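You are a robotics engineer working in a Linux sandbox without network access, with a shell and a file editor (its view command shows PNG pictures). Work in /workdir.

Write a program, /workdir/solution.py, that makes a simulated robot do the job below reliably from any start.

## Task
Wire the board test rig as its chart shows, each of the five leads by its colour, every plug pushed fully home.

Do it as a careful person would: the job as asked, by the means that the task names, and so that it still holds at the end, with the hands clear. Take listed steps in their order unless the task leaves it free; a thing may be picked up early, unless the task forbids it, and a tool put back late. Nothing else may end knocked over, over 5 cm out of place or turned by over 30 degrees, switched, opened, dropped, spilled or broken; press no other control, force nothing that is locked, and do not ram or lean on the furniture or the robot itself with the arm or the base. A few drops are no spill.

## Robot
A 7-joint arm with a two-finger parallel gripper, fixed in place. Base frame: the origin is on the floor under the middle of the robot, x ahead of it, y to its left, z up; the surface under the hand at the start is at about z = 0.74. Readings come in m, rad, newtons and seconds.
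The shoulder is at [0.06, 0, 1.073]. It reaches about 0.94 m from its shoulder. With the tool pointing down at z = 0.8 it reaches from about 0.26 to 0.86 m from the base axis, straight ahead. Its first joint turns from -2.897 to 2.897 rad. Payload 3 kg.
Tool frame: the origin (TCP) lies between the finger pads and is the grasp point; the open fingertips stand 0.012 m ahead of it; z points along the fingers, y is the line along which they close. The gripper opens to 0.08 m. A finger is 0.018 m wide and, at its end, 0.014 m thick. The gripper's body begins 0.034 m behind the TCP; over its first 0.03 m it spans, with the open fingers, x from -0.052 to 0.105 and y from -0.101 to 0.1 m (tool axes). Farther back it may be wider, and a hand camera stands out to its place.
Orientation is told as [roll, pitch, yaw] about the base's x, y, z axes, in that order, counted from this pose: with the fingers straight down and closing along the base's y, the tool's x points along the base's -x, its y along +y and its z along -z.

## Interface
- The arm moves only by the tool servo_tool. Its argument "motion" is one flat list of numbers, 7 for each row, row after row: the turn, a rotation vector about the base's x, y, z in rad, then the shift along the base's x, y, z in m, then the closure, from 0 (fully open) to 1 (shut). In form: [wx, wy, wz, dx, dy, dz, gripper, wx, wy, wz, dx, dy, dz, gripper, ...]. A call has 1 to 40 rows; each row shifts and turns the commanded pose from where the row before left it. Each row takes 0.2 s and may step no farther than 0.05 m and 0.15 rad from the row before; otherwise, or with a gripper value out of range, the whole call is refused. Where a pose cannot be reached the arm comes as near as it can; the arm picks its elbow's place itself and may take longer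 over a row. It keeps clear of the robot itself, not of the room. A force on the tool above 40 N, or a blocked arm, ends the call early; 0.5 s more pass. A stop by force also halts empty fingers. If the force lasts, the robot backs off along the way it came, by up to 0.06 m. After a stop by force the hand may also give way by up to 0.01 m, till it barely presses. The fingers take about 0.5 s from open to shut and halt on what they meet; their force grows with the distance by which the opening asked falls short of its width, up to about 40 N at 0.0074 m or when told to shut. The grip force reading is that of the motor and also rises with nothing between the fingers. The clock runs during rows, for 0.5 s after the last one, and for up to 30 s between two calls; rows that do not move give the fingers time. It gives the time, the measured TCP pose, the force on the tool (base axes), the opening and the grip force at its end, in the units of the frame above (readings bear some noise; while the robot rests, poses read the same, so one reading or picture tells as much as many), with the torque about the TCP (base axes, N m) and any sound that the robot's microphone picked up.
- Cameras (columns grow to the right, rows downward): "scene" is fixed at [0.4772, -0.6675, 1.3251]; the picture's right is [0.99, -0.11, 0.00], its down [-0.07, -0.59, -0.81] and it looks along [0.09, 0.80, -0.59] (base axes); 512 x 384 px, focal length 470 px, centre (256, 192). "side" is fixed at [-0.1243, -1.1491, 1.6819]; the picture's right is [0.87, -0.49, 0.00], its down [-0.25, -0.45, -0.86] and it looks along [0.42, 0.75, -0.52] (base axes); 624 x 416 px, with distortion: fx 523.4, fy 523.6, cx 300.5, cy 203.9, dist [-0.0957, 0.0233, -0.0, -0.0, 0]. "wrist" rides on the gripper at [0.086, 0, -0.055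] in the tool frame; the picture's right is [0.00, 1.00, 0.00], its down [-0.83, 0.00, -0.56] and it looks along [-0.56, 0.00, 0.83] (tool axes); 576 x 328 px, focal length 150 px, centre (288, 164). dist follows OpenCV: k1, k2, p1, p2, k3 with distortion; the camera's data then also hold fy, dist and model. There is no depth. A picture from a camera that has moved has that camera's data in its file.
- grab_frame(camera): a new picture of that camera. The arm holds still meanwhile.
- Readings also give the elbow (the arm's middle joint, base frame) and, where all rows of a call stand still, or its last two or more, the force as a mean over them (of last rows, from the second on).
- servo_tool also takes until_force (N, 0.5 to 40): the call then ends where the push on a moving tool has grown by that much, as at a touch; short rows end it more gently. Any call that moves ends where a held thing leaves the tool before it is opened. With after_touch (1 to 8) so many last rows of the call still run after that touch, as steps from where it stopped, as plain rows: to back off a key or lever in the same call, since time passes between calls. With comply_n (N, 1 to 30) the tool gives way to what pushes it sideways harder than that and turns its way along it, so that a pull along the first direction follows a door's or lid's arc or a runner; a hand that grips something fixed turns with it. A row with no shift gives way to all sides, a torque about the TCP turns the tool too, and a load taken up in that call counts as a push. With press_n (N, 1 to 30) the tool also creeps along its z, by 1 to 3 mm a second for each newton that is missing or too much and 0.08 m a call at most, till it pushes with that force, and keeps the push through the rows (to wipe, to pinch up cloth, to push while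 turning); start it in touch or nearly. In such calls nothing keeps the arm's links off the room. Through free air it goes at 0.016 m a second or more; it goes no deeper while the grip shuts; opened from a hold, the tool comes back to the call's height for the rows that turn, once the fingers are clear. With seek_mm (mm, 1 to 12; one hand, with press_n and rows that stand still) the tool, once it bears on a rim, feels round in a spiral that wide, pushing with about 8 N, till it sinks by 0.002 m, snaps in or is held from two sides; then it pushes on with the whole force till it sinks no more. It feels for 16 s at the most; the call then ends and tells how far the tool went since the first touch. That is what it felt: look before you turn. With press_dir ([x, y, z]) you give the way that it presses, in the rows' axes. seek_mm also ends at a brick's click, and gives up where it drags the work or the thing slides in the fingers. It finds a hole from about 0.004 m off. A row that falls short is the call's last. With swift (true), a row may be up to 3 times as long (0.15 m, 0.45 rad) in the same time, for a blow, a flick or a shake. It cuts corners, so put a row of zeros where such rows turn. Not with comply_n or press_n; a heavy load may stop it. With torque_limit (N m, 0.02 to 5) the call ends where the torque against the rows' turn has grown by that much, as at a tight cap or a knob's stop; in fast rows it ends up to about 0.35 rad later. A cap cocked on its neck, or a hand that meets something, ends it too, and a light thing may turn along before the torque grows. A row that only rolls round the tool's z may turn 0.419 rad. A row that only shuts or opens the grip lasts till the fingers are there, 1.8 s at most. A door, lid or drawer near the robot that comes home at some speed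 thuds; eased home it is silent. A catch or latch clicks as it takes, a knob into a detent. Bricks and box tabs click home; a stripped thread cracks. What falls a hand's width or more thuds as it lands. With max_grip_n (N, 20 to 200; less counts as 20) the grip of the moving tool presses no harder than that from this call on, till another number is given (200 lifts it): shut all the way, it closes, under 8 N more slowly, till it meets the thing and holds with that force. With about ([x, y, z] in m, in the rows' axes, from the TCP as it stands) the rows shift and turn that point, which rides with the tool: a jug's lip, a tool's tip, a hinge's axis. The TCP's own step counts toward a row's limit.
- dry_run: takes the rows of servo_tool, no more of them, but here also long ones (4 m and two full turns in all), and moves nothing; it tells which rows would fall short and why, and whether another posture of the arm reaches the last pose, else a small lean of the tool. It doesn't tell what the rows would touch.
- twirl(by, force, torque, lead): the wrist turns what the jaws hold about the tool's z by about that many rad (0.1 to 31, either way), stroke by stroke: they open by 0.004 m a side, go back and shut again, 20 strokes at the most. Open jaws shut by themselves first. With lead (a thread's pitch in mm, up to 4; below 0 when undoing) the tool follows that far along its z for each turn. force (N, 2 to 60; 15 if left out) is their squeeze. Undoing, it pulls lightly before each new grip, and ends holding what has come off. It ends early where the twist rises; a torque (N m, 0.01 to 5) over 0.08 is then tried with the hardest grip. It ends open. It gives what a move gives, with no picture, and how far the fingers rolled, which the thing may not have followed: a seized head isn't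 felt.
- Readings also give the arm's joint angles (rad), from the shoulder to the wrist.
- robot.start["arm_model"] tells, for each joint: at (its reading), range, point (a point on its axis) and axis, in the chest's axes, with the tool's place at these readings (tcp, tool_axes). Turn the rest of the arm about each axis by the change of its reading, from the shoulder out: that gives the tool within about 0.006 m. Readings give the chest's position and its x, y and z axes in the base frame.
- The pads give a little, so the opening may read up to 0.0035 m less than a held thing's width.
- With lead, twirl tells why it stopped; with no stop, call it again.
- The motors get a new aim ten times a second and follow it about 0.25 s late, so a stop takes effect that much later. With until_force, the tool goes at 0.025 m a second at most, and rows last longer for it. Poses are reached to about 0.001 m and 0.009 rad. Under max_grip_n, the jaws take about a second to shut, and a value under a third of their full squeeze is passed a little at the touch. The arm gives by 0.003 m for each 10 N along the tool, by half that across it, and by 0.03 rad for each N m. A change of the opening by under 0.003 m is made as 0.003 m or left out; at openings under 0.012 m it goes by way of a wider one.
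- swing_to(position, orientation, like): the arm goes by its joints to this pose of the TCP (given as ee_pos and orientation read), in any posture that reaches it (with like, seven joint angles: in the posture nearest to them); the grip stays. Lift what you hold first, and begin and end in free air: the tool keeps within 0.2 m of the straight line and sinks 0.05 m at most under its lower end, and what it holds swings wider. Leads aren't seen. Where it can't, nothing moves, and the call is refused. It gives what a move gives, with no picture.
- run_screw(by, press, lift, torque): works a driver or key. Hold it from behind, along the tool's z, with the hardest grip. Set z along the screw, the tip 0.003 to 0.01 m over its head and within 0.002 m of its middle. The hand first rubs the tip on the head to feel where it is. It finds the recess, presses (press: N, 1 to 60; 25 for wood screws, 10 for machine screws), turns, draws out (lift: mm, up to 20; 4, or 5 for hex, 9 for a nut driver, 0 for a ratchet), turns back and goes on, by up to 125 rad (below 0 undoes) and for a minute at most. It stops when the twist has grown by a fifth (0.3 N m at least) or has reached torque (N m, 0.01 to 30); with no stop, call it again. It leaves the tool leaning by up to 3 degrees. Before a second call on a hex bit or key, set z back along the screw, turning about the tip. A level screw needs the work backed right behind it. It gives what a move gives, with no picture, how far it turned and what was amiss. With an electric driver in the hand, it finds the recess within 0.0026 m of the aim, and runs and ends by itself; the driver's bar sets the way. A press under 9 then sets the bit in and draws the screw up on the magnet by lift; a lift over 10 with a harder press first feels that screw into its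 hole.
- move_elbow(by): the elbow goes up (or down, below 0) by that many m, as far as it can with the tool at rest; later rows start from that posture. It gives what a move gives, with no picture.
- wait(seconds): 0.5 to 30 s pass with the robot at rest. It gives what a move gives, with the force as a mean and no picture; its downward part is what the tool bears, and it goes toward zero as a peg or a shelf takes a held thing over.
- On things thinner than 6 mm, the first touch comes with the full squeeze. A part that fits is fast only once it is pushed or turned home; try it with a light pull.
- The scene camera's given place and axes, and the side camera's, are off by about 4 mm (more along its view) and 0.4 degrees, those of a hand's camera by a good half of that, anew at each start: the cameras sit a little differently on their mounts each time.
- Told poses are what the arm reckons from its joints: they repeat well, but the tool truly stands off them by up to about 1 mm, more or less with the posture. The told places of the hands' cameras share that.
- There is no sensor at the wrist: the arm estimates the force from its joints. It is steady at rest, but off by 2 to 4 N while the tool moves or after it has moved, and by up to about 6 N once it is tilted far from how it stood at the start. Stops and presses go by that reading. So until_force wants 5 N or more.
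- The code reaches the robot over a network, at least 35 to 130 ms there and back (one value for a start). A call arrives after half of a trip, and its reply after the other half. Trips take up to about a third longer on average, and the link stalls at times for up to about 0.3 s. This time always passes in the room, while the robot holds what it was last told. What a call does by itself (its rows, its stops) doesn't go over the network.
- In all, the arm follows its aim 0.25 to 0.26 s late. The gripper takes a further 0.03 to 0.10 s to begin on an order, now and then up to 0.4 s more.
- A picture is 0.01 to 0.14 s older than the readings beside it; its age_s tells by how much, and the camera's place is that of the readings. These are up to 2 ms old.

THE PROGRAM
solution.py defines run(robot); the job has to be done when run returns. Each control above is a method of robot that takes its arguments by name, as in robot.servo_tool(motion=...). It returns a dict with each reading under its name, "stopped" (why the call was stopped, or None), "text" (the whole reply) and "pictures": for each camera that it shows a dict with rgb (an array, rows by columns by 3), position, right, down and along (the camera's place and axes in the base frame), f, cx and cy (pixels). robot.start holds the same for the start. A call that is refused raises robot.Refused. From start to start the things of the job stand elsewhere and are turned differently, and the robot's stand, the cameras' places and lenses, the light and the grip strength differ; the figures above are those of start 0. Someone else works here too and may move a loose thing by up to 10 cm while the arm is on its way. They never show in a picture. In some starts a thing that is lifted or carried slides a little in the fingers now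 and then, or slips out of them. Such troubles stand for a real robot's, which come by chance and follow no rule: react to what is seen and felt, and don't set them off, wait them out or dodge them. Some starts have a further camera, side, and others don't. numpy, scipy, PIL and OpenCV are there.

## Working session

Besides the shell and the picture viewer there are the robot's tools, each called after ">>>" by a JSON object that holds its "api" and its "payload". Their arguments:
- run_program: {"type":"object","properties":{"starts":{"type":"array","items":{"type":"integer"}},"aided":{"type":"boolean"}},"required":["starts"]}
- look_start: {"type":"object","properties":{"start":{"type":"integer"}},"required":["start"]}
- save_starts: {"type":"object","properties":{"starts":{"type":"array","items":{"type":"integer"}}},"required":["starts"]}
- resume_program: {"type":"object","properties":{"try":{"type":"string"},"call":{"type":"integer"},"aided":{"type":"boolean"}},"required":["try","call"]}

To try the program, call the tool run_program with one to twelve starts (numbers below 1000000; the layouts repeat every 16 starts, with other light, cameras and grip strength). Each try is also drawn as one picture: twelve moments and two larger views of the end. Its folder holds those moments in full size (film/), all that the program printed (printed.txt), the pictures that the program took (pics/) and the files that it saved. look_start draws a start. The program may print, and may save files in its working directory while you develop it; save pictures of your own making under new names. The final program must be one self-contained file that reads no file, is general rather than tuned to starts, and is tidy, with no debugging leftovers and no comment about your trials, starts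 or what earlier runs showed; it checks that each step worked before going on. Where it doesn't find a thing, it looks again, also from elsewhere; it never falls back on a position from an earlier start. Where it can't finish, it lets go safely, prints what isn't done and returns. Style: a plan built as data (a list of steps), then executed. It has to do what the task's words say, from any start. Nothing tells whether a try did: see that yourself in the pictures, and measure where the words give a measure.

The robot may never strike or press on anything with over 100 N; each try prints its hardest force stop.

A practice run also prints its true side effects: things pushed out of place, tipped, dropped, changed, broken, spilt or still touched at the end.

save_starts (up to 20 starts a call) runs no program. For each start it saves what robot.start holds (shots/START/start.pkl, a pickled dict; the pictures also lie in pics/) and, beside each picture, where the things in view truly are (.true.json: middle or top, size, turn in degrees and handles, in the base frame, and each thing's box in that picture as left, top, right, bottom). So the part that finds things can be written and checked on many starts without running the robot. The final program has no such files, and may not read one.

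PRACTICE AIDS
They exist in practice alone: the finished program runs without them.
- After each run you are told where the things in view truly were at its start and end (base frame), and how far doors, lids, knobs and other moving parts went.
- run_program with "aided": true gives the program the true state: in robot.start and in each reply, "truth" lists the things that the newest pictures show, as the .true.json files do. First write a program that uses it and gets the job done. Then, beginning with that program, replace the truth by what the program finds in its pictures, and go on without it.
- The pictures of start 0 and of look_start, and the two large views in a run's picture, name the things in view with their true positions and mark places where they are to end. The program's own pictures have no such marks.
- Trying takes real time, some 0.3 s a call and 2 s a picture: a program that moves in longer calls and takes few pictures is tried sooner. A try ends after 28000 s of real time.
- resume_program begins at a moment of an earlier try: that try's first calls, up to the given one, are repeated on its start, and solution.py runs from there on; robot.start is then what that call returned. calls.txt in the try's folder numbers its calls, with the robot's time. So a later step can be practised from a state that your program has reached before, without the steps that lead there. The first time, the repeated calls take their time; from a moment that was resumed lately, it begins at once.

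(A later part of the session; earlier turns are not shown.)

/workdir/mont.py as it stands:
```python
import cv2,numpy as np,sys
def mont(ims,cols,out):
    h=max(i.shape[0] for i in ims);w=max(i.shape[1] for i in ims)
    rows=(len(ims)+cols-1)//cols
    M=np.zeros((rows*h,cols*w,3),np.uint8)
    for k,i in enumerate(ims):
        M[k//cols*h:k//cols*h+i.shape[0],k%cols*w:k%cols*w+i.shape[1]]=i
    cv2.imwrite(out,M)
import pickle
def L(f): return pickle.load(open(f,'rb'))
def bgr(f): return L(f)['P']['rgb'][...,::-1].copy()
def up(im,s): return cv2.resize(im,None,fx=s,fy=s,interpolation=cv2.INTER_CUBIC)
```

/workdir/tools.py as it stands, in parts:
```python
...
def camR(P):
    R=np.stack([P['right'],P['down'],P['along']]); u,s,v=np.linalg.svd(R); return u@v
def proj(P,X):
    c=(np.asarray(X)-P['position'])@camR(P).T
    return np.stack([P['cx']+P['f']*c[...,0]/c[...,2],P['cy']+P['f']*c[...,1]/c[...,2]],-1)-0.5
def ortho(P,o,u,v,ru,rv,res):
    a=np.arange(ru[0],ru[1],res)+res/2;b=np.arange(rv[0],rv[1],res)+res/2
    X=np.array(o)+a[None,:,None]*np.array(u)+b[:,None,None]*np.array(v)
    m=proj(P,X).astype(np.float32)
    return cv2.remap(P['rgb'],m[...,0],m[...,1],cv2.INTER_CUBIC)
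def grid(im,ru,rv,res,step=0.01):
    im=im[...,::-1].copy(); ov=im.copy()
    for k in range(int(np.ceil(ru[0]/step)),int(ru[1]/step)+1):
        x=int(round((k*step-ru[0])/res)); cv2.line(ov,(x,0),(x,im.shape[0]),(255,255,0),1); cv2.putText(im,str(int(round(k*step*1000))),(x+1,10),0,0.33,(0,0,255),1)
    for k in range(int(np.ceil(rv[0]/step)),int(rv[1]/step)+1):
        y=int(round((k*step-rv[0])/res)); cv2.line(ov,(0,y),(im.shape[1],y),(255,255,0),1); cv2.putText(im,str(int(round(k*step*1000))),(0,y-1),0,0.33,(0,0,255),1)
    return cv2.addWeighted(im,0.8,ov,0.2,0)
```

View /workdir/v/a.png

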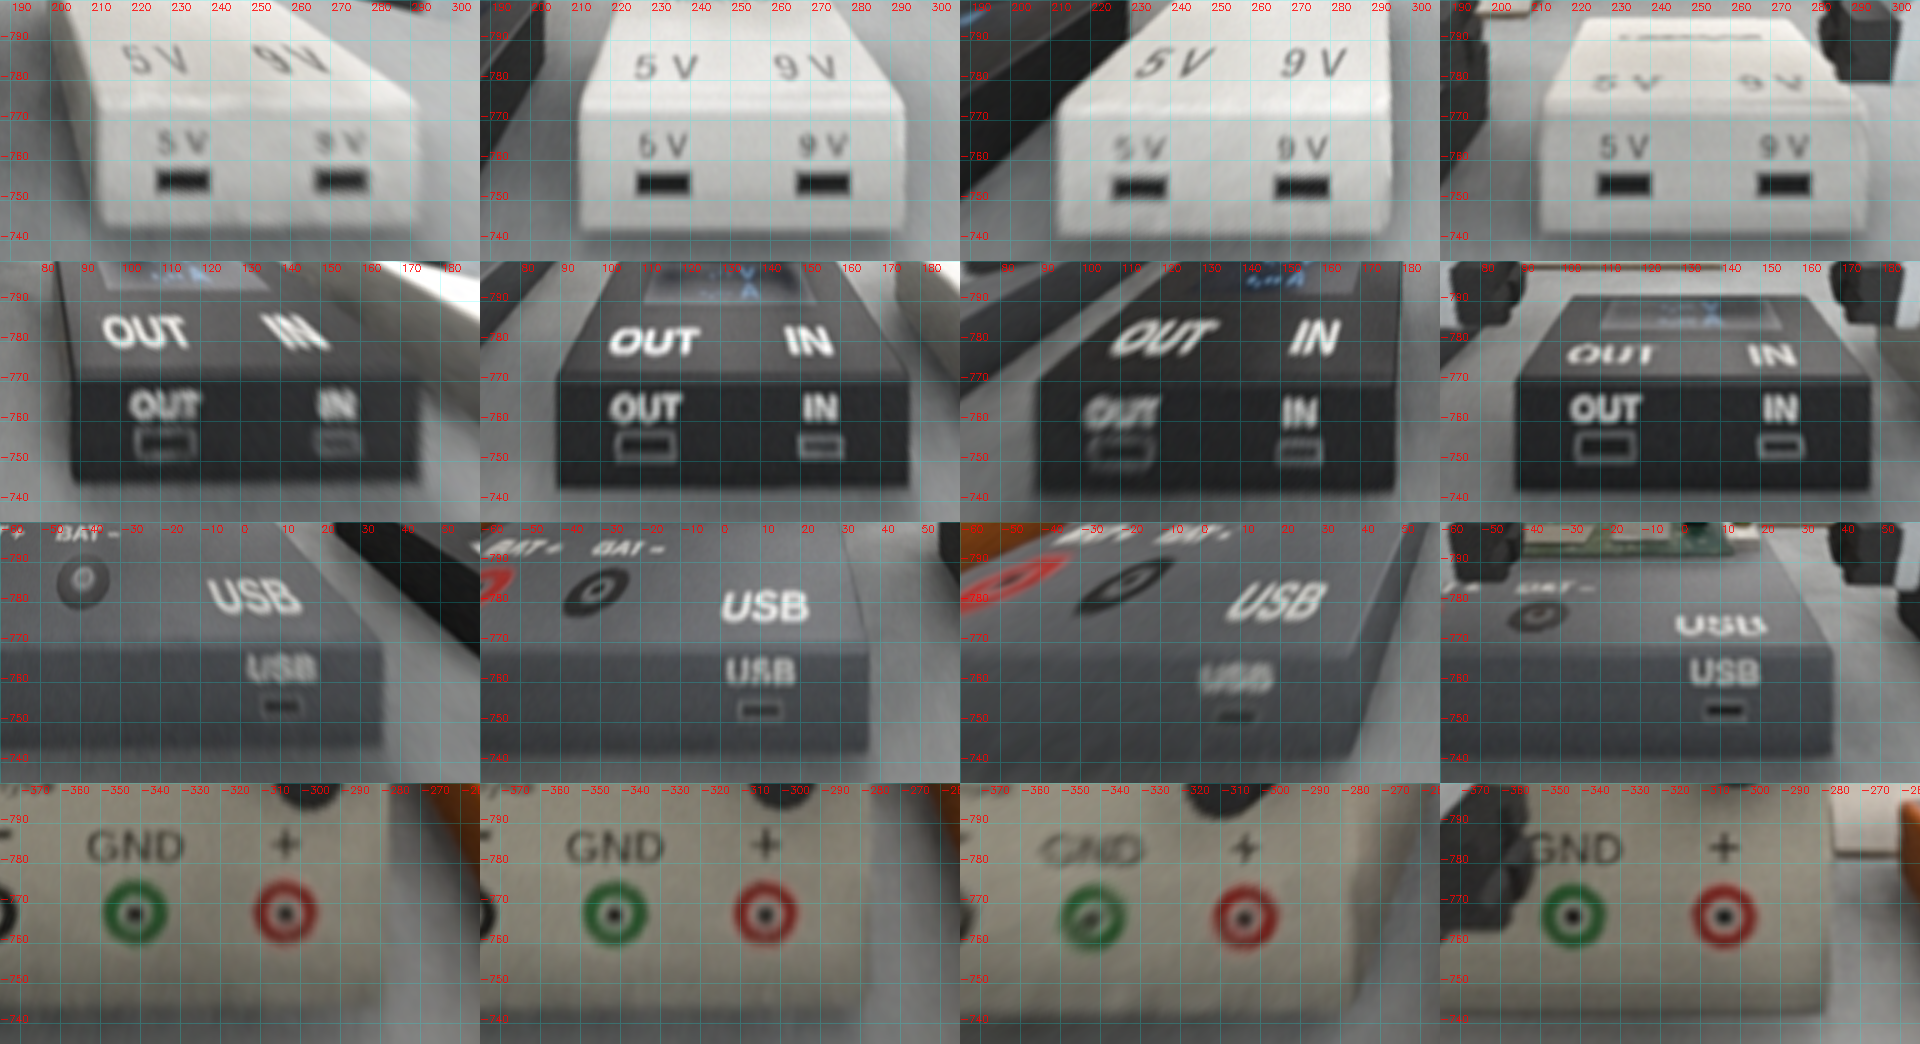

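```bash
cd /workdir; cat > t2.py <<'E'
from tools import *
from scipy.optimize import least_squares
from scipy.spatial.transform import Rotation as Rot
V=[L(f'runs/003_start0/e{k}.pkl')['P'] for k in range(22)]+[L(f'runs/002_start0/e{k}.pkl')['P'] for k in range(8,14)]
X,Y,Z=np.eye(3)
F={'5V':([.6855,-.231,.7535],'f',(.0075,.004)),'9V':([.6855,-.271,.7535],'f',(.0075,.004)),'OUT':([.685,-.110,.7535],'f',(.0075,.004)),'IN':([.685,-.153,.7535],'f',(.006,.003)),'USB':([.6755,-.010,.753],'f',(.006,.003)),
'+':([.6945,.308,.766],'f',(.008,.008)),'GND':([.6945,.346,.766],'f',(.008,.008)),'-':([.6945,.384,.766],'f',(.008,.008)),
'B+':([.691,.087,.768],'t',(.008,.008)),'B-':([.691,.050,.768],'t',(.008,.008)),'A':([.683,.222,.7765],'t',(.008,.008)),'COM':([.683,.193,.7765],'t',(.008,.008)),'V':([.683,.164,.7765],'t',(.008,.008))}
names=list(F); pts=np.array([F[n][0] for n in names]); he=np.zeros(6)
def corr(P,he):
    R=camR(P); Q=dict(P); Q['position']=P['position']+R.T@he[:3]; R2=Rot.from_rotvec(he[3:]).as_matrix()@R
    Q['right'],Q['down'],Q['along']=R2; return Q
res=0.0002
for it in range(3):
    obs=[]
    for j,n in enumerate(names):
        u,v,nn=(-Y,-Z,-X) if F[n][1]=='f' else (-Y,-X,Z)
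        a,b=F[n][2]
        for k,P0 in enumerate(V):
            P=corr(P0,he); d=P['position']-pts[j]; dist=np.linalg.norm(d)
            if dist>0.22 or d@nn/dist<0.45: continue
            uv=proj(P,pts[j])
            if not(10<uv[0]<566 and 10<uv[1]<200): continue
            s=0.003 if it==0 else 0.002
            I=ortho(P,pts[j],u,v,(-a-s,a+s),(-b-s,b+s),res).astype(np.float32)
            m=int(round(s/res)); T=I[::-1,::-1][m:-m,m:-m].copy()   # point symmetry
            c=cv2.matchTemplate(I,T,cv2.TM_CCOEFF_NORMED); iy,ix=np.unravel_index(c.argmax(),c.shape)
            if c.max()<0.75 or not(0<iy<2*m and 0<ix<2*m): continue
            dx=ix-m+0.5*(c[iy,ix-1]-c[iy,ix+1])/(c[iy,ix-1]-2*c[iy,ix]+c[iy,ix+1]); dy=iy-m+0.5*(c[iy-1,ix]-c[iy+1,ix])/(c[iy-1,ix]-2*c[iy,ix]+c[iy+1,ix])
            obs.append((j,k,proj(P,pts[j]+(dx*u+dy*v)*res/2)))
    def r(x):
        he=x[:6];p=x[6:].reshape(-1,3)
        return np.r_[np.concatenate([(proj(corr(V[k],he),p[j])-uv)/0.3 for j,k,uv in obs]),he[:3]/0.0022,he[3:]/0.004]
    s=least_squares(r,np.r_[he,pts.ravel()],loss='soft_l1',x_scale=0.001)
    he=s.x[:6];pts=s.x[6:].reshape(-1,3); print(len(obs),he,np.median(np.abs(s.fun))*0.3,np.std(s.fun)*0.3)
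C=np.linalg.inv(s.jac.T@s.jac);print(np.sqrt(np.diag(C))[:9])
for j,n in enumerate(names): print(n,pts[j],sum(o[0]==j for o in obs))
import pickle; pickle.dump(he,open('he0.pkl','wb'))
V=[corr(P,he) for P in V]
ims=[]
for k,ru,rv,z in [(21,(0.19,0.31),(-0.78,-0.66),0.772),(21,(0.07,0.19),(-0.78,-0.66),0.768),(10,(-0.12,0.05),(-0.80,-0.66),0.766),(13,(-0.25,-0.13),(-0.83,-0.66),0.775),(18,(-0.43,-0.26),(-0.87,-0.67),0.85),(16,(-0.43,-0.26),(-0.87,-0.73),None)]:
    ims.append(grid(ortho(V[k],[0,0,z],-Y,-X,ru,rv,0.00035) if z else ortho(V[k],[pts[5][0],0,0],-Y,-Z,ru,rv,0.00035),ru,rv,0.00035,0.01))
mont(ims,3,'v/a.png')
E
python3 t2.py
```

```text
22 [-0.0012 -0.0001 -0.0008  0.0003  0.0032  0.0003] 0.0522630527461061 0.16811368317335681
42 [-0.0012  0.0002 -0.0009 -0.0005  0.003  -0.0007] 0.06322310655871054 0.18145929654092513
47 [-0.0012  0.0002 -0.0009 -0.0007  0.0028 -0.0007] 0.074106614491825 0.17840325545099062Traceback (most recent call last):
  File "/workdir/t2.py", line 36, in <module>
    C=np.linalg.inv(s.jac.T@s.jac);print(np.sqrt(np.diag(C))[:9])
    ainv = _umath_linalg.inv(a, signature=signature)
    raise LinAlgError("Singular matrix")
numpy.linalg.LinAlgError: Singular matrix
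```

View /workdir/v/a.png

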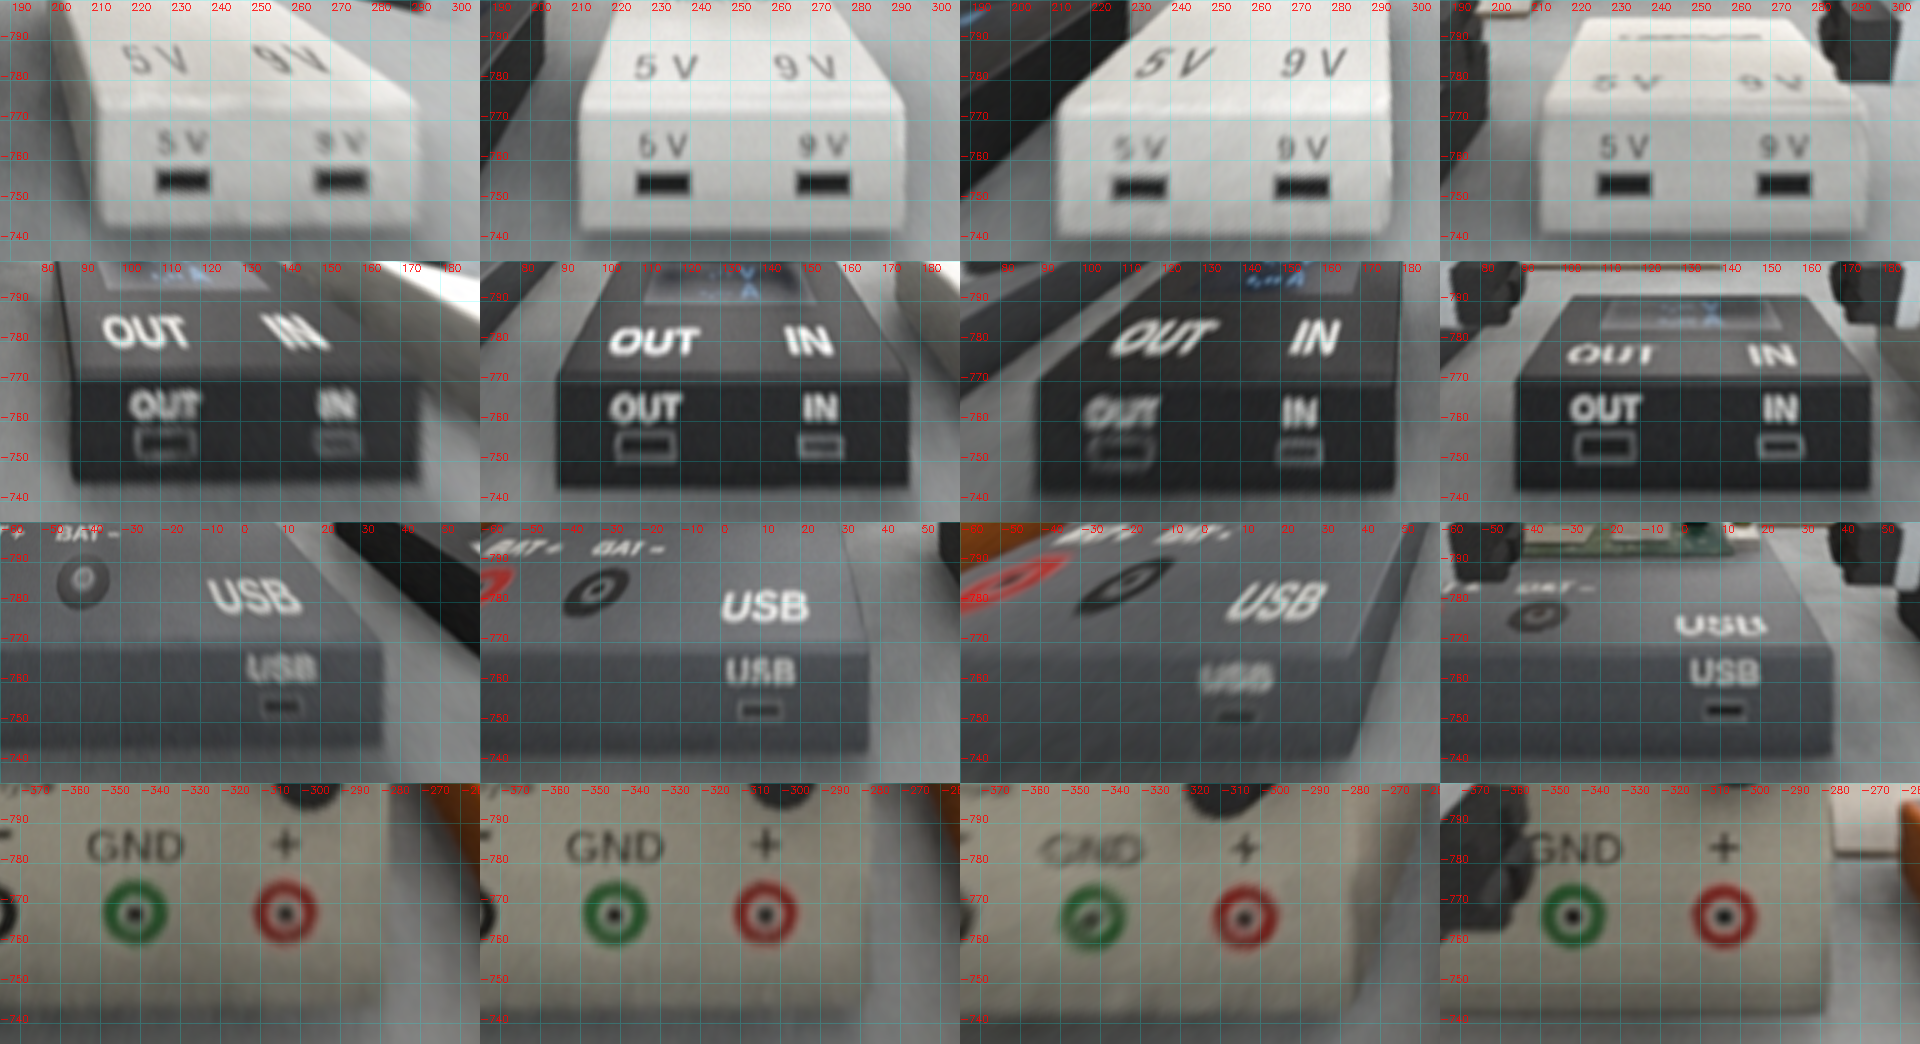

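```bash
cd /workdir; sed -i 's/np.linalg.inv(s.jac/np.linalg.pinv(s.jac/; s/s=0.003 if it==0 else 0.002/s=0.006 if it<2 else 0.003/; s/range(3):/range(4):/; s/c.max()<0.75/c.max()<0.65/' t2.py; python3 t2.py
```

```text
62 [-0.0012  0.0004 -0.001  -0.0013  0.0024 -0.0003] 0.07596063044879031 0.22560497356788267
61 [-0.0012  0.0004 -0.001  -0.0014  0.0022 -0.0004] 0.08883363177670844 0.22681609617859086
61 [-0.0012  0.0004 -0.001  -0.0013  0.0022 -0.0004] 0.08920121908838041 0.22529417435786517
61 [-0.0012  0.0004 -0.001  -0.0013  0.0022 -0.0004] 0.08924962111144907 0.2251819513658579
[0.0002 0.0003 0.0002 0.0013 0.0009 0.0005 0.0002 0.0002 0.0003]
5V [ 0.6849 -0.2348  0.7547] 7
9V [ 0.6849 -0.2749  0.7547] 6
OUT [ 0.6847 -0.1128  0.7539] 8
IN [ 0.6849 -0.1568  0.7537] 7
USB [ 0.6746 -0.0118  0.7539] 4
+ [13.3672 64.429  -4.5699] 0
GND [52.0939 -2.2101  1.7953] 0
- [-63.974   -8.4227   8.8532] 0
B+ [-37.0327 -63.1558   1.6026] 0
B- [-46.4895  79.1952 -11.6527] 0
A [0.6833 0.2191 0.7771] 9
COM [0.6833 0.1902 0.7771] 10
V [0.6833 0.1612 0.777 ] 10/workdir/t2.py:36: RuntimeWarning: invalid value encountered in sqrt
  C=np.linalg.pinv(s.jac.T@s.jac);print(np.sqrt(np.diag(C))[:9])
```

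```bash
cd /workdir; sed -i 's|he\[3:\]/0.004\]|he[3:]/0.004,(p-p0).ravel()/0.02]|; s/^res=0.0002/res=0.0002; pts[5:10,1]-=0.003; p0=pts.copy()/' t2.py; python3 t2.py
```

```text
70 [-0.0012  0.0004 -0.001  -0.0013  0.0024 -0.0003] 0.04662251050956456 0.1906018149975486
69 [-0.0012  0.0004 -0.0009 -0.0014  0.0022 -0.0004] 0.04914015995862542 0.1912212252561185
69 [-0.0012  0.0004 -0.0009 -0.0013  0.0022 -0.0004] 0.047586660189296026 0.18978600568699314
69 [-0.0012  0.0004 -0.0009 -0.0013  0.0022 -0.0004] 0.04876109283985047 0.18999318935098053
[0.0002 0.0003 0.0002 0.0013 0.0009 0.0005 0.0002 0.0002 0.0003]
5V [ 0.6849 -0.2349  0.7546] 7
9V [ 0.6849 -0.2749  0.7547] 6
OUT [ 0.6847 -0.1128  0.7539] 8
IN [ 0.6849 -0.1568  0.7537] 7
USB [ 0.6747 -0.0118  0.7539] 4
+ [0.6949 0.3022 0.7668] 3
GND [0.6949 0.3402 0.7667] 3
- [0.6941 0.3777 0.7675] 2
B+ [0.691 0.084 0.768] 0
B- [0.691 0.047 0.768] 0
A [0.6833 0.2191 0.7771] 9
COM [0.6833 0.1902 0.777 ] 10
V [0.6833 0.1612 0.777 ] 10
```

View /workdir/v/a.png

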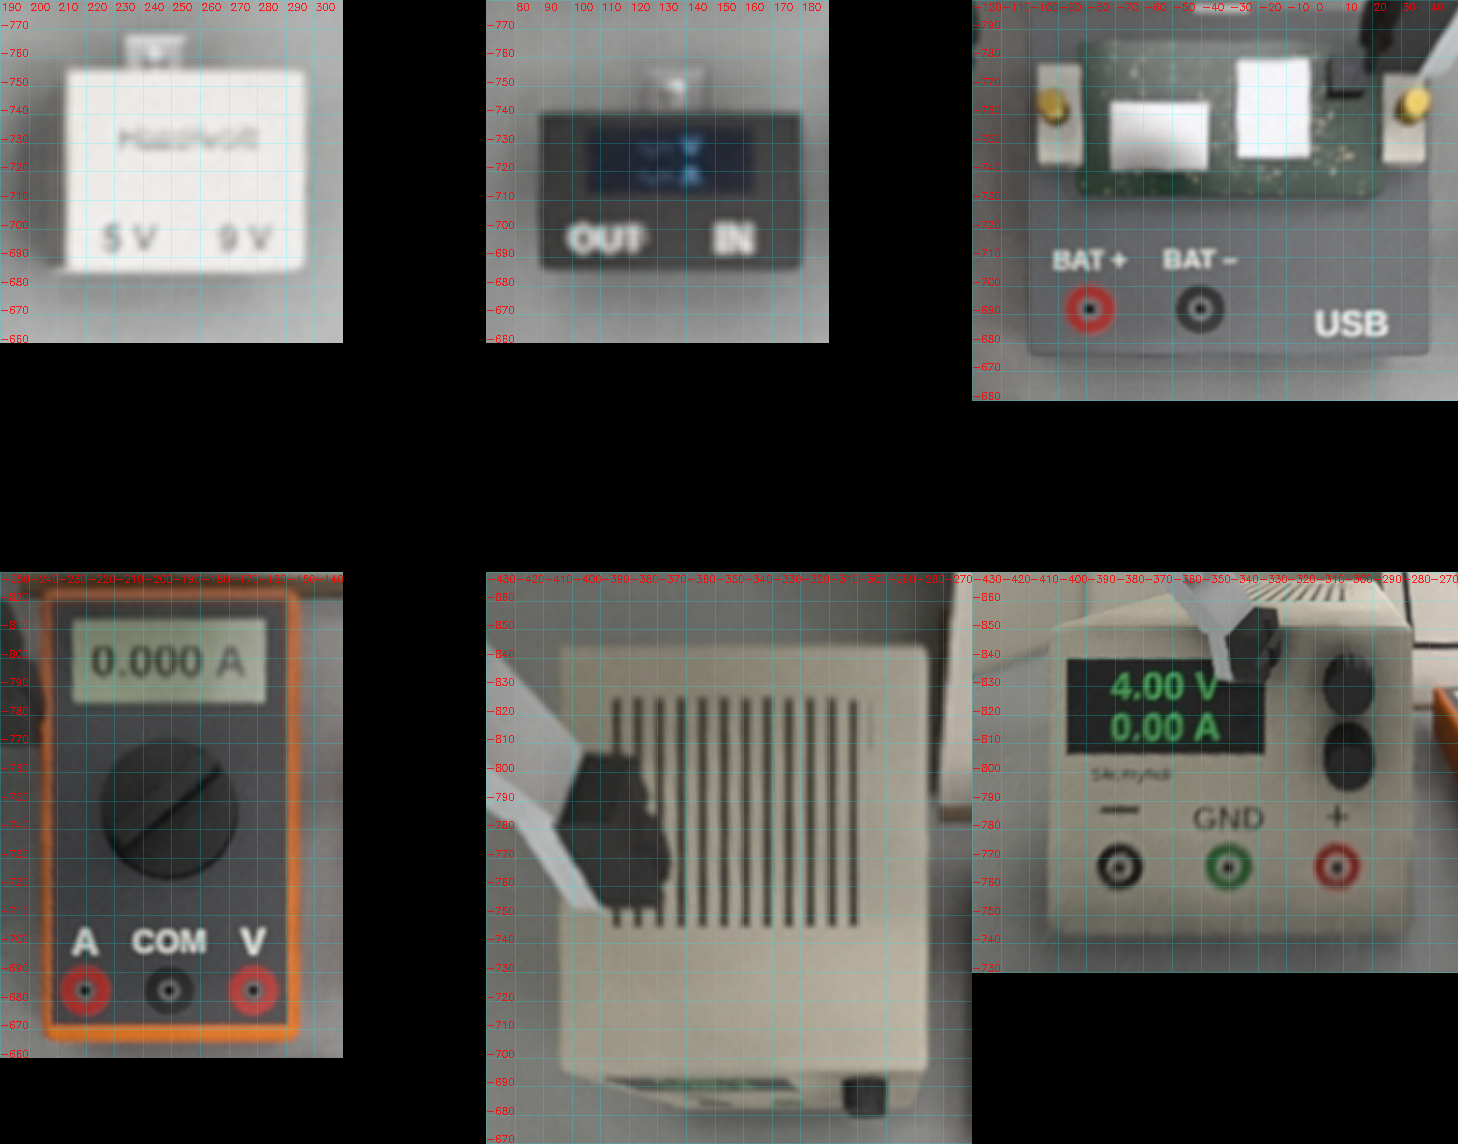

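```bash
cd /workdir; cat > base1.py <<'E'
import numpy as np, cv2, math, pickle, time
from scipy.spatial.transform import Rotation as Rot
np.set_printoptions(precision=4,suppress=True,linewidth=160)
R0=np.diag([-1.,1,-1]); D=math.radians
def rpy(r,p,y): return Rot.from_euler('xyz',[r,p,y]).as_matrix()@R0
def tool(yaw,tilt=0.0):
    return Rot.from_euler('z',yaw).as_matrix()@Rot.from_euler('y',-tilt).as_matrix()@R0
class Arm:
    def __init__(s,robot):
        s.r=robot; s.take(robot.start); s.g=0.0; s.cp,s.cR=s.p,s.R
    def take(s,d):
        s.d=d; s.p=np.array(d['ee_pos']); s.R=rpy(*d['orientation']); s.F=np.array(d['force']); return d
    def rows(s,ways,step=0.04,turn=0.12):
        p,R=s.cp,s.cR; out=[]
        for q,Q in ways:
            w=Rot.from_matrix(Q@R.T).as_rotvec(); dp=np.array(q)-p
            n=max(1,int(math.ceil(max(np.linalg.norm(dp)/step,np.linalg.norm(w)/turn))))
            out+=[list(w/n)+list(dp/n)+[s.g]]*n
            p,R=np.array(q),Q
        s.cp,s.cR=p,R
        return out
    def run(s,rows,**k):
        for i in range(0,len(rows),40):
            s.take(s.r.servo_tool(motion=[float(x) for r in rows[i:i+40] for x in r],**k))
            if s.d['stopped']: print('STOP',s.d['stopped']); s.cp,s.cR=s.p,s.R; break
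        return s.d
    def go(s,p,R=None,step=0.04,turn=0.12,**k): return s.run(s.rows([(p,s.cR if R is None else R)],step,turn),**k)
    def grip(s,w,**k):
        s.g=1-w/0.08; return s.run([[0]*6+[s.g]]*2,**k)
    def pic(s,name,cam='wrist'):
        d=s.r.grab_frame(camera=cam); P=d['pictures'][cam]; s.truth=d.get('truth')
        pickle.dump(dict(P=P,p=s.p,R=s.R,o=s.d['opening'],q=s.d['joint angles'],truth=s.truth),open(f'{name}.pkl','wb'))
        return P
    def say(s,t=''):
        print(t,s.p,'err',np.round((s.p-s.cp)*1000,1),np.round(Rot.from_matrix(s.R@s.cR.T).as_rotvec(),3),s.F,s.d['moment'],s.d['opening'],s.d['grip_force'],[l for l in s.d['text'].split('\n') if 'sound' in l or 'click' in l])
    def tr(s,name): print('   ',[(t['centre'],t['yaw'],t['tilt']) for t in s.truth if t['name']==name])
E
cat base1.py > solution.py; cat >> solution.py <<'E'
def run(robot):
    a=Arm(robot)
    c=np.array([0.474,-0.129,0.744]); yaw=D(70); u=np.array([math.cos(yaw),math.sin(yaw),0])
    g=c-u*0.008; a.g=1-0.036/0.08
    a.go([g[0],g[1],0.80],tool(yaw)); a.say()
    a.go([g[0],g[1],0.757],step=0.02); a.say()
    a.go([g[0],g[1],0.748],step=0.001,until_force=5); a.say('touch')
    a.go([g[0],g[1],0.7535]); a.say()
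    a.pic('e0'); a.grip(0); a.say('grip'); a.pic('e1'); a.tr('white wide usb plug')
    a.go([g[0],g[1],0.79],step=0.02); a.say(); a.pic('e2');a.tr('white wide usb plug')
    S=np.array([0.6849,-0.2349,0.7542])
    t=S+[-0.0295-0.004,0,0.7535-0.7445]
    a.go(t+[-0.02,0,0.02],tool(0),step=0.02); a.say(); a.pic('e3');a.tr('white wide usb plug')
    for off in ([0,0.003,0],[0,0.002,0],[0,0,0.002],[0,0,0]):
        a.go(t+off,step=0.005); a.say('at '+str(off)); a.pic('e4');a.tr('white wide usb plug')
        for k in range(24):
            a.go(a.cp+[0.001,0,0]); a.say(k)
            if a.F[0]<-22: break
        a.pic('e5');a.tr('white wide usb plug')
        if k>12: break
        a.go(t+off,step=0.005)
    print(a.d['text'])
    a.grip(0.03); a.say(); a.go(a.cp+[0,0,0.05]); a.pic('e6');a.tr('white wide usb plug'); a.pic('s','scene'); print(a.truth)
E
```

```text
(no output)
```

>>> {"api": "run_program", "payload": {"starts": [0], "aided": true}}

```text
start 0: the program ran to its end; ended at 57 s after 73 calls; force stops 0; side effects: none; picture: runs/004_start0/film.png
truly, at the start (base frame, m): red test lead middle [0.512, 0.359, 0.743]; red banana plug middle [0.489, 0.262, 0.746], turned 179.0 degrees; red banana plug middle [0.531, 0.261, 0.746], turned 179.0 degrees; yellow test lead middle [0.467, 0.023, 0.743]; yellow banana plug middle [0.458, 0.128, 0.746], turned -7.0 degrees; yellow banana plug middle [0.5, 0.123, 0.746], turned -7.0 degrees; black test lead middle [0.59, 0.277, 0.742]; black banana plug middle [0.601, 0.125, 0.746], turned -168.0 degrees; black banana plug middle [0.642, 0.134, 0.746], turned -168.0 degrees; white usb lead middle [0.462, -0.226, 0.742]; white wide usb plug middle [0.474, -0.129, 0.744], turned -20.0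 degrees; white small usb plug middle [0.514, -0.144, 0.744], turned -20.0 degrees; blue usb lead middle [0.569, -0.185, 0.742]; blue wide usb plug middle [0.583, -0.085, 0.744], turned -20.0 degrees; blue small usb plug middle [0.622, -0.099, 0.744], turned -20.0 degrees
truly, at the end (base frame, m): red test lead middle [0.512, 0.359, 0.743]; red banana plug middle [0.489, 0.262, 0.746], turned 179.0 degrees; red banana plug middle [0.531, 0.261, 0.746], turned 179.0 degrees; yellow test lead middle [0.467, 0.023, 0.743]; yellow banana plug middle [0.458, 0.128, 0.746], turned -7.0 degrees; yellow banana plug middle [0.5, 0.123, 0.746], turned -7.0 degrees; black test lead middle [0.59, 0.277, 0.742]; black banana plug middle [0.601, 0.125, 0.746], turned -168.0 degrees; black banana plug middle [0.642, 0.134, 0.746], turned -168.0 degrees; white usb lead middle [0.561, -0.247, 0.746]; white wide usb plug middle [0.673, -0.235, 0.755], turned -90.0 degrees; white small usb plug middle [0.518, -0.15, 0.744], turned 11.0 degrees; blue usb lead middle [0.578, -0.186, 0.742]; blue wide usb plug middle [0.583, -0.083, 0.744], turned -19.0 degrees; blue small usb plug middle [0.623, -0.098, 0.744], turned -16.0 degrees
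. ] [-0.17, -0.18, -0.08] 0.0299 0.0 []
    [([0.673, -0.235, 0.755], -90.0, 88)]
[{'name': 'red test lead', 'centre': [0.512, 0.359, 0.743], 'corners': [[0.494, 0.419, 0.742], [0.489, 0.285, 0.746], [0.531, 0.284, 0.746], [0.527, 0.421, 0.742]], 'top_z': 0.746}, {'name': 'red banana plug', 'centre': [0.489, 0.262, 0.746], 'size': [0.012, 0.012, 0.05], 'yaw': 179.0, 'tilt': 90, 'foot_top_z': [0.74, 0.752]}, {'name': 'red banana plug', 'centre': [0.531, 0.261, 0.746], 'size': [0.012, 0.012, 0.05], 'yaw': 179.0, 'tilt': 90, 'foot_top_z': [0.74, 0.752]}, {'name': 'yellow test lead', 'centre': [0.467, 0.023, 0.743], 'corners': [[0.445, -0.04, 0.742], [0.474, -0.047, 0.742], [0.497, 0.1, 0.746], [0.455, 0.105, 0.746]], 'top_z': 0.746}, {'name': 'yellow banana plug', 'centre': [0.458, 0.128, 0.746], 'size': [0.012, 0.012, 0.05], 'yaw': -7.0, 'tilt': 90, 'foot_top_z': [0.74, 0.752]}, {'name': 'yellow banana plug', 'centre': [0.5, 0.123, 0.746], 'size': [0.012, 0.012, 0.05], 'yaw': -7.0, 'tilt': 90, 'foot_top_z': [0.74, 0.752]}, {'name': 'black test lead', 'centre': [0.59, 0.277, 0.742], 'corners': [[0.553, 0.385, 0.742], [0.596, 0.148, 0.746], [0.637, 0.156, 0.746], [0.58, 0.394, 0.742]], 'top_z': 0.746}, {'name': 'black banana plug', 'centre': [0.601, 0.125, 0.746], 'size': [0.012, 0.012, 0.05], 'yaw': -168.0, 'tilt': 90, 'foot_top_z': [0.74, 0.752]}, {'name': 'black banana plug', 'centre': [0.642, 0.134, 0.746], 'size': [0.012, 0.012, 0.05], 'yaw': -168.0, 'tilt': 90, 'foot_top_z': [0.74, 0.752]}, {'name': 'white usb lead', 'centre': [0.561, -0.247, 0.746], 'corners': [[0.528, -0.292, 0.743], [0.545, -0.302, 0.742], [0.653, -0.235, 0.755], [0.521, -0.167, 0.744]], 'top_z': 0.755}, {'name': 'white wide usb plug', 'centre': [0.673, -0.235, 0.755], 'size': [0.016, 0.009, 0.043],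 'yaw': -90.0, 'tilt': 88, 'foot_top_z': [0.749, 0.76]}, {'name': 'white small usb plug', 'centre': [0.518, -0.15, 0.744], 'size': [0.013, 0.008, 0.038], 'yaw': 11.0, 'tilt': 90, 'foot_top_z': [0.74, 0.748]}, {'name': 'blue usb lead', 'centre': [0.578, -0.186, 0.742], 'corners': [[0.549, -0.245, 0.742], [0.58, -0.251, 0.742], [0.618, -0.114, 0.744], [0.577, -0.102, 0.744]], 'top_z': 0.744}, {'name': 'blue wide usb plug', 'centre': [0.583, -0.083, 0.744], 'size': [0.016, 0.009, 0.043], 'yaw': -19.0, 'tilt': 90, 'foot_top_z': [0.74, 0.749]}, {'name': 'blue small usb plug', 'centre': [0.623, -0.098, 0.744], 'size': [0.013, 0.008, 0.038], 'yaw': -16.0, 'tilt': 90, 'foot_top_z': [0.74, 0.748]}]
```

```bash
cd /workdir; cut -c1-150 runs/004_start0/printed.txt | head -90; python3 -c "
from mont import *
mont([up(bgr(f'runs/004_start0/e{k}.pkl')[150:260,238:338],4) for k in (1,3,4,5,6)],5,'v/a.png')
"
```

```text
 [ 0.4716 -0.1371  0.8002] err [ 0.3 -0.6  0.2] [0.002 0.003 0.   ] [ 1.1 -1.6 -0.2] [0.13, 0.09, 0.13] 0.0356 0.0 []
 [ 0.4707 -0.137   0.7572] err [-0.6 -0.5  0.2] [ 0.001  0.003 -0.006] [ 0.7 -0.1  1.5] [-0.09, 0.12, 0.1] 0.0356 0.1 []
STOP stopped in row 8: the force on the tool changed by as much as was asked; the commanded pose now lies on the row's line, as far along as the tool 
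touch [ 0.4711 -0.1372  0.7523] err [0. 0. 0.] [0. 0. 0.] [-0.9 -0.6 -0.2] [0.0, -0.14, 0.19] 0.0356 0.0 []
 [ 0.4713 -0.1362  0.7534] err [ 0.   0.3 -0.1] [0. 0. 0.] [-0.1 -0.8  0.8] [0.04, -0.1, 0.1] 0.0356 0.2 []
grip [ 0.4713 -0.1362  0.7533] err [ 0.   0.3 -0.2] [-0.    -0.     0.009] [ 0.7 -1.8 -0.4] [0.12, 0.03, 0.1] 0.0151 39.7 []
    [([0.474, -0.129, 0.745], -20.0, 90)]
 [ 0.4711 -0.1367  0.7905] err [-0.2 -0.2  0.5] [-0.     0.     0.011] [ 0.7  0.  -2.2] [-0.06, 0.07, -0.09] 0.0151 39.7 []
    [([0.474, -0.13, 0.782], -20.0, 90)]
 [ 0.6315 -0.2346  0.7841] err [0.1 0.3 0.9] [-0.002 -0.005  0.005] [-0.6  0.6 -0.3] [-0.05, -0.03, 0.03] 0.0151 39.6 []
    [([0.639, -0.234, 0.775], -90.0, 90)]
at [0, 0.003, 0] [ 0.6517 -0.2316  0.764 ] err [0.3 0.3 0.8] [-0.002 -0.003  0.007] [-0.3  0.1  0.4] [-0.12, -0.06, -0.01] 0.0151 40.3 []
    [([0.659, -0.231, 0.755], -90.0, 90)]
0 [ 0.6525 -0.2317  0.7639] err [0.1 0.2 0.7] [-0.002 -0.003  0.007] [-0.8 -0.5 -1. ] [-0.06, -0.14, -0.06] 0.0151 40.5 []
1 [ 0.6535 -0.2315  0.7637] err [0.1 0.4 0.5] [-0.002 -0.003  0.007] [-2.5  0.6 -1. ] [-0.2, -0.3, -0.07] 0.0151 40.1 []
2 [ 0.6545 -0.2319  0.7636] err [0.1 0.  0.4] [-0.002 -0.003  0.007] [-2.9 -0.1 -1.7] [-0.14, -0.38, -0.07] 0.0151 40.4 []
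3 [ 0.6554 -0.2317  0.7636] err [0.  0.2 0.4] [-0.002 -0.003  0.007] [-1.1  0.2 -1.2] [-0.19, -0.22, -0.04] 0.0151 40.0 []
4 [ 0.6561 -0.231   0.7636] err [-0.3  0.9  0.4] [-0.002 -0.003  0.007] [-2.9 -0.7 -1.8] [-0.18, -0.38, -0.01] 0.0151 39.9 []
5 [ 0.6562 -0.2311  0.7636] err [-1.2  0.8  0.4] [-0.002 -0.002  0.007] [-5.5 -0.1 -0.7] [-0.17, -0.39, 0.02] 0.0151 40.3 []
6 [ 0.6562 -0.2312  0.7635] err [-2.2  0.7  0.3] [0.    0.    0.009] [-8.3  0.4  0.1] [-0.15, -0.4, 0.05] 0.0151 39.8 []
7 [ 0.6562 -0.2313  0.7633] err [-3.2  0.6  0.1] [0.    0.    0.009] [-11.1   1.    0.8] [-0.14, -0.39, 0.07] 0.0151 39.9 []
8 [ 0.6562 -0.2314  0.7634] err [-4.2  0.5  0.2] [0.001 0.004 0.011] [-12.6   1.3   0.6] [-0.12, -0.31, 0.09] 0.0151 39.8 []
9 [ 0.6562 -0.2314  0.7632] err [-5.2  0.5  0. ] [0.001 0.004 0.009] [-16.1   0.6   2.9] [-0.1, -0.33, 0.09] 0.0151 39.9 []
10 [ 0.6563 -0.2314  0.7632] err [-6.1  0.5  0. ] [0.001 0.005 0.009] [-18.2   0.9   2.4] [-0.11, -0.3, 0.12] 0.0151 40.1 []
11 [ 0.6563 -0.2315  0.7632] err [-7.1  0.4  0. ] [0.002 0.007 0.009] [-20.9   1.3   3.2] [-0.08, -0.3, 0.14] 0.0151 39.8 []
12 [ 0.6564 -0.2316  0.7633] err [-8.   0.3  0.1] [0.003 0.009 0.011] [-23.7   1.9   4.1] [-0.08, -0.29, 0.17] 0.0151 39.8 []
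    [([0.664, -0.232, 0.755], -89.0, 89)]
at [0, 0.002, 0] [ 0.6519 -0.232   0.7635] err [0.5 0.9 0.3] [-0.002 -0.003  0.007] [ 0.5 -0.1 -0.9] [0.02, 0.0, 0.0] 0.0151 40.0 []
    [([0.659, -0.232, 0.755], -89.0, 90)]
0 [ 0.653  -0.2323  0.7633] err [0.6 0.6 0.1] [-0.002 -0.003  0.007] [ 0.1 -0.6 -0.4] [-0.01, 0.0, -0.01] 0.0151 40.0 []
1 [ 0.6539 -0.2323  0.7632] err [0.5 0.6 0. ] [-0.002 -0.003  0.007] [ 0.4 -0.6  0. ] [-0.03, 0.02, -0.02] 0.0151 39.9 []
2 [ 0.6549 -0.2327  0.7634] err [0.5 0.2 0.2] [-0.002 -0.003  0.007] [-1.  -0.9  0.1] [-0.05, -0.15, -0.06] 0.0151 39.9 []
3 [ 0.656  -0.2329  0.764 ] err [0.6 0.  0.8] [-0.002 -0.003  0.007] [-2.3 -0.1 -0.1] [-0.08, -0.27, -0.08] 0.0151 40.0 []
4 [ 0.6564 -0.2329  0.7639] err [0.  0.  0.7] [-0.002 -0.001  0.007] [-3.6 -0.2  0.6] [-0.05, -0.2, -0.04] 0.0151 39.8 []
5 [ 0.6564 -0.2329  0.7639] err [-1.   0.   0.7] [-0.002 -0.002  0.005] [-5.  -1.4  0.6] [-0.05, -0.19, -0.07] 0.0151 40.1 []
6 [ 0.6564 -0.2329  0.7639] err [-2.   0.   0.7] [-0.002 -0.002  0.007] [-7.9 -1.   1.6] [-0.04, -0.2, -0.04] 0.0151 40.3 []
7 [ 0.6565 -0.2329  0.7639] err [-2.9  0.   0.7] [0.    0.    0.007] [-10.8  -0.3   2.8] [-0.03, -0.2, -0.01] 0.0151 40.0 []
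8 [ 0.6565 -0.233   0.7639] err [-3.9 -0.1  0.7] [-0.     0.002  0.009] [-13.7   0.3   3.6] [-0.03, -0.21, 0.02] 0.0151 40.7 []
9 [ 0.6565 -0.233   0.7639] err [-4.9 -0.1  0.7] [0.002 0.003 0.009] [-16.6   0.9   4.5] [-0.03, -0.21, 0.05] 0.0151 40.0 []
10 [ 0.6565 -0.2331  0.7639] err [-5.9 -0.2  0.7] [0.002 0.003 0.01 ] [-19.5   1.4   5.5] [0.0, -0.21, 0.09] 0.0151 40.0 []
11 [ 0.6564 -0.2332  0.7641] err [-7.  -0.3  0.9] [0.004 0.005 0.01 ] [-22.3   2.    6.2] [0.0, -0.2, 0.11] 0.0151 40.1 []
    [([0.664, -0.233, 0.756], -89.0, 90)]
at [0, 0, 0.002] [ 0.6518 -0.2345  0.7662] err [0.4 0.4 1. ] [-0.002 -0.004  0.007] [ 0.5  0.1 -0.9] [-0.07, 0.05, -0.16] 0.0151 39.9 []
    [([0.659, -0.234, 0.757], -89.0, 90)]
0 [ 0.6528 -0.2347  0.7654] err [0.4 0.2 0.2] [-0.002 -0.004  0.007] [-1.5  0.1 -1. ] [-0.11, -0.14, -0.16] 0.0151 40.0 []
1 [ 0.6538 -0.2346  0.7654] err [0.4 0.3 0.2] [-0.002 -0.004  0.007] [-1.8 -0.7 -1.5] [-0.1, -0.24, -0.1] 0.0151 40.2 []
2 [ 0.6551 -0.2349  0.7655] err [0.7 0.  0.3] [-0.002 -0.004  0.007] [-0.9 -0.3  0.2] [-0.23, -0.18, -0.09] 0.0151 39.7 []
3 [ 0.6558 -0.2349  0.7653] err [0.4 0.  0.1] [-0.002 -0.004  0.007] [-1.   0.8 -1. ] [-0.34, -0.17, -0.07] 0.0151 40.4 []
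4 [ 0.6562 -0.2338  0.7651] err [-0.2  1.1 -0.1] [-0.002 -0.002  0.007] [-2.4 -1.8  0.4] [0.02, -0.05, -0.1] 0.0151 40.1 []
5 [ 0.6563 -0.2338  0.765 ] err [-1.1  1.1 -0.2] [-0.001 -0.     0.007] [-6.1 -1.1  1.8] [0.01, -0.06, -0.1] 0.0151 40.1 []
6 [ 0.6563 -0.2338  0.7651] err [-2.1  1.1 -0.1] [-0.     0.002  0.007] [-7.1 -1.6  1. ] [0.08, 0.06, -0.1] 0.0151 40.1 []
7 [ 0.6563 -0.2338  0.7651] err [-3.1  1.1 -0.1] [-0.     0.004  0.007] [-9.6 -0.8  1.5] [0.07, 0.05, -0.1] 0.0151 40.3 []
8 [ 0.6583 -0.2345  0.7633] err [-2.1  0.4 -1.9] [-0.     0.004  0.007] [-7.2 -2.8 -4.5] [-0.24, 0.5, -0.16] 0.0151 40.0 []
9 [ 0.6584 -0.2346  0.7632] err [-3.   0.3 -2. ] [-0.     0.005  0.005] [-7.7 -1.1 -1.6] [-0.26, 0.04, -0.11] 0.0151 40.1 []
10 [ 0.6589 -0.2348  0.7633] err [-3.5  0.1 -1.9] [-0.     0.005  0.005] [-10.3  -0.1   0.2] [-0.37, -0.05, -0.12] 0.0151 40.2 []
11 [ 0.6601 -0.2347  0.7635] err [-3.3  0.2 -1.7] [-0.     0.005  0.007] [-10.1  -0.5   1.2] [-0.25, 0.02, -0.09] 0.0151 39.8 []
12 [ 0.6606 -0.2349  0.7633] err [-3.8  0.  -1.9] [-0.     0.007  0.007] [-11.8   0.5   1.3] [-0.3, 0.04, -0.06] 0.0151 39.7 []
13 [ 0.6608 -0.235   0.7633] err [-4.6 -0.1 -1.9] [-0.     0.007  0.007] [-12.7   0.6   1.7] [-0.29, 0.05, -0.05] 0.0151 40.4 []
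14 [ 0.6614 -0.2348  0.7634] err [-5.   0.1 -1.8] [-0.     0.007  0.007] [-15.3   0.7   1.1] [-0.24, -0.05, -0.03] 0.0151 40.3 []
15 [ 0.6642 -0.2349  0.7633] err [-3.2  0.  -1.9] [-0.     0.005  0.007] [-10.   -1.3  -2.6] [-0.17, -0.15, -0.05] 0.0151 40.1 []
16 [ 0.6652 -0.2347  0.7632] err [-3.2  0.2 -2. ] [-0.     0.005  0.005] [-9.9 -1.5 -2.2] [-0.16, -0.13, -0.11] 0.0151 40.1 []
17 [ 0.6654 -0.2347  0.7632] err [-4.   0.2 -2. ] [-0.     0.005  0.005] [-12.1  -1.2  -1.7] [-0.14, -0.13, -0.1] 0.0151 40.2 []
18 [ 0.6655 -0.2347  0.7633] err [-4.9  0.2 -1.9] [-0.     0.007  0.005] [-15.3  -0.5  -0.8] [-0.15, -0.13, -0.1] 0.0151 40.3 []
19 [ 0.6655 -0.2347  0.7633] err [-5.9  0.2 -1.9] [0.002 0.007 0.005] [-18.4   0.3   0.2] [-0.15, -0.14, -0.08] 0.0151 39.8 []
20 [ 0.6656 -0.2347  0.7633] err [-6.8  0.2 -1.9] [0.002 0.009 0.005] [-21.5   1.    1.2] [-0.13, -0.14, -0.06] 0.0151 39.7 []
21 [ 0.6656 -0.2347  0.7633] err [-7.8  0.2 -1.9] [0.001 0.01  0.005] [-24.3   1.6   2.1] [-0.14, -0.15, -0.07] 0.0151 39.7 []
    [([0.673, -0.235, 0.755], -90.0, 88)]
clock: 54.0
ee_pos: [0.6656, -0.2347, 0.7633]
orientation: [0.001, 0.01, 0.005]
force: [-24.3, 1.6, 2.1]
moment: [-0.14, -0.15, -0.07]
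opening: 0.0151
grip_force: 39.7
joint angles: [-0.126, 0.796, -0.255, 1.763, 0.309, 0.634, -0.565]
elbow: [0.3369, -0.056, 1.2372]
joints allow a turn about the tool's z of: [2.967, -3.84]
chest position: [-0.0006, 0.0002, 1.0729]
chest axes: [[1.0, 0.0, 0.0006], [0.0, 1.0, -0.0001], [-0.0006, 0.0001, 1.0]]
 [ 0.6654 -0.2347  0.7634] err [-8.   0.2 -1.8] [0.001 0.01  0.005] [-1.5 -0.7 -1. ] [-0.17, -0.18, -0.08] 0.0299 0.0 []
    [([0.673, -0.235, 0.755], -90.0, 88)]
[{'name': 'red test lead', 'centre': [0.512, 0.359, 0.743], 'corners': [[0.494, 0.419, 0.742], [0.489, 0.285, 0.746], [0.531, 0.284, 0.746], [0.527, 0
```

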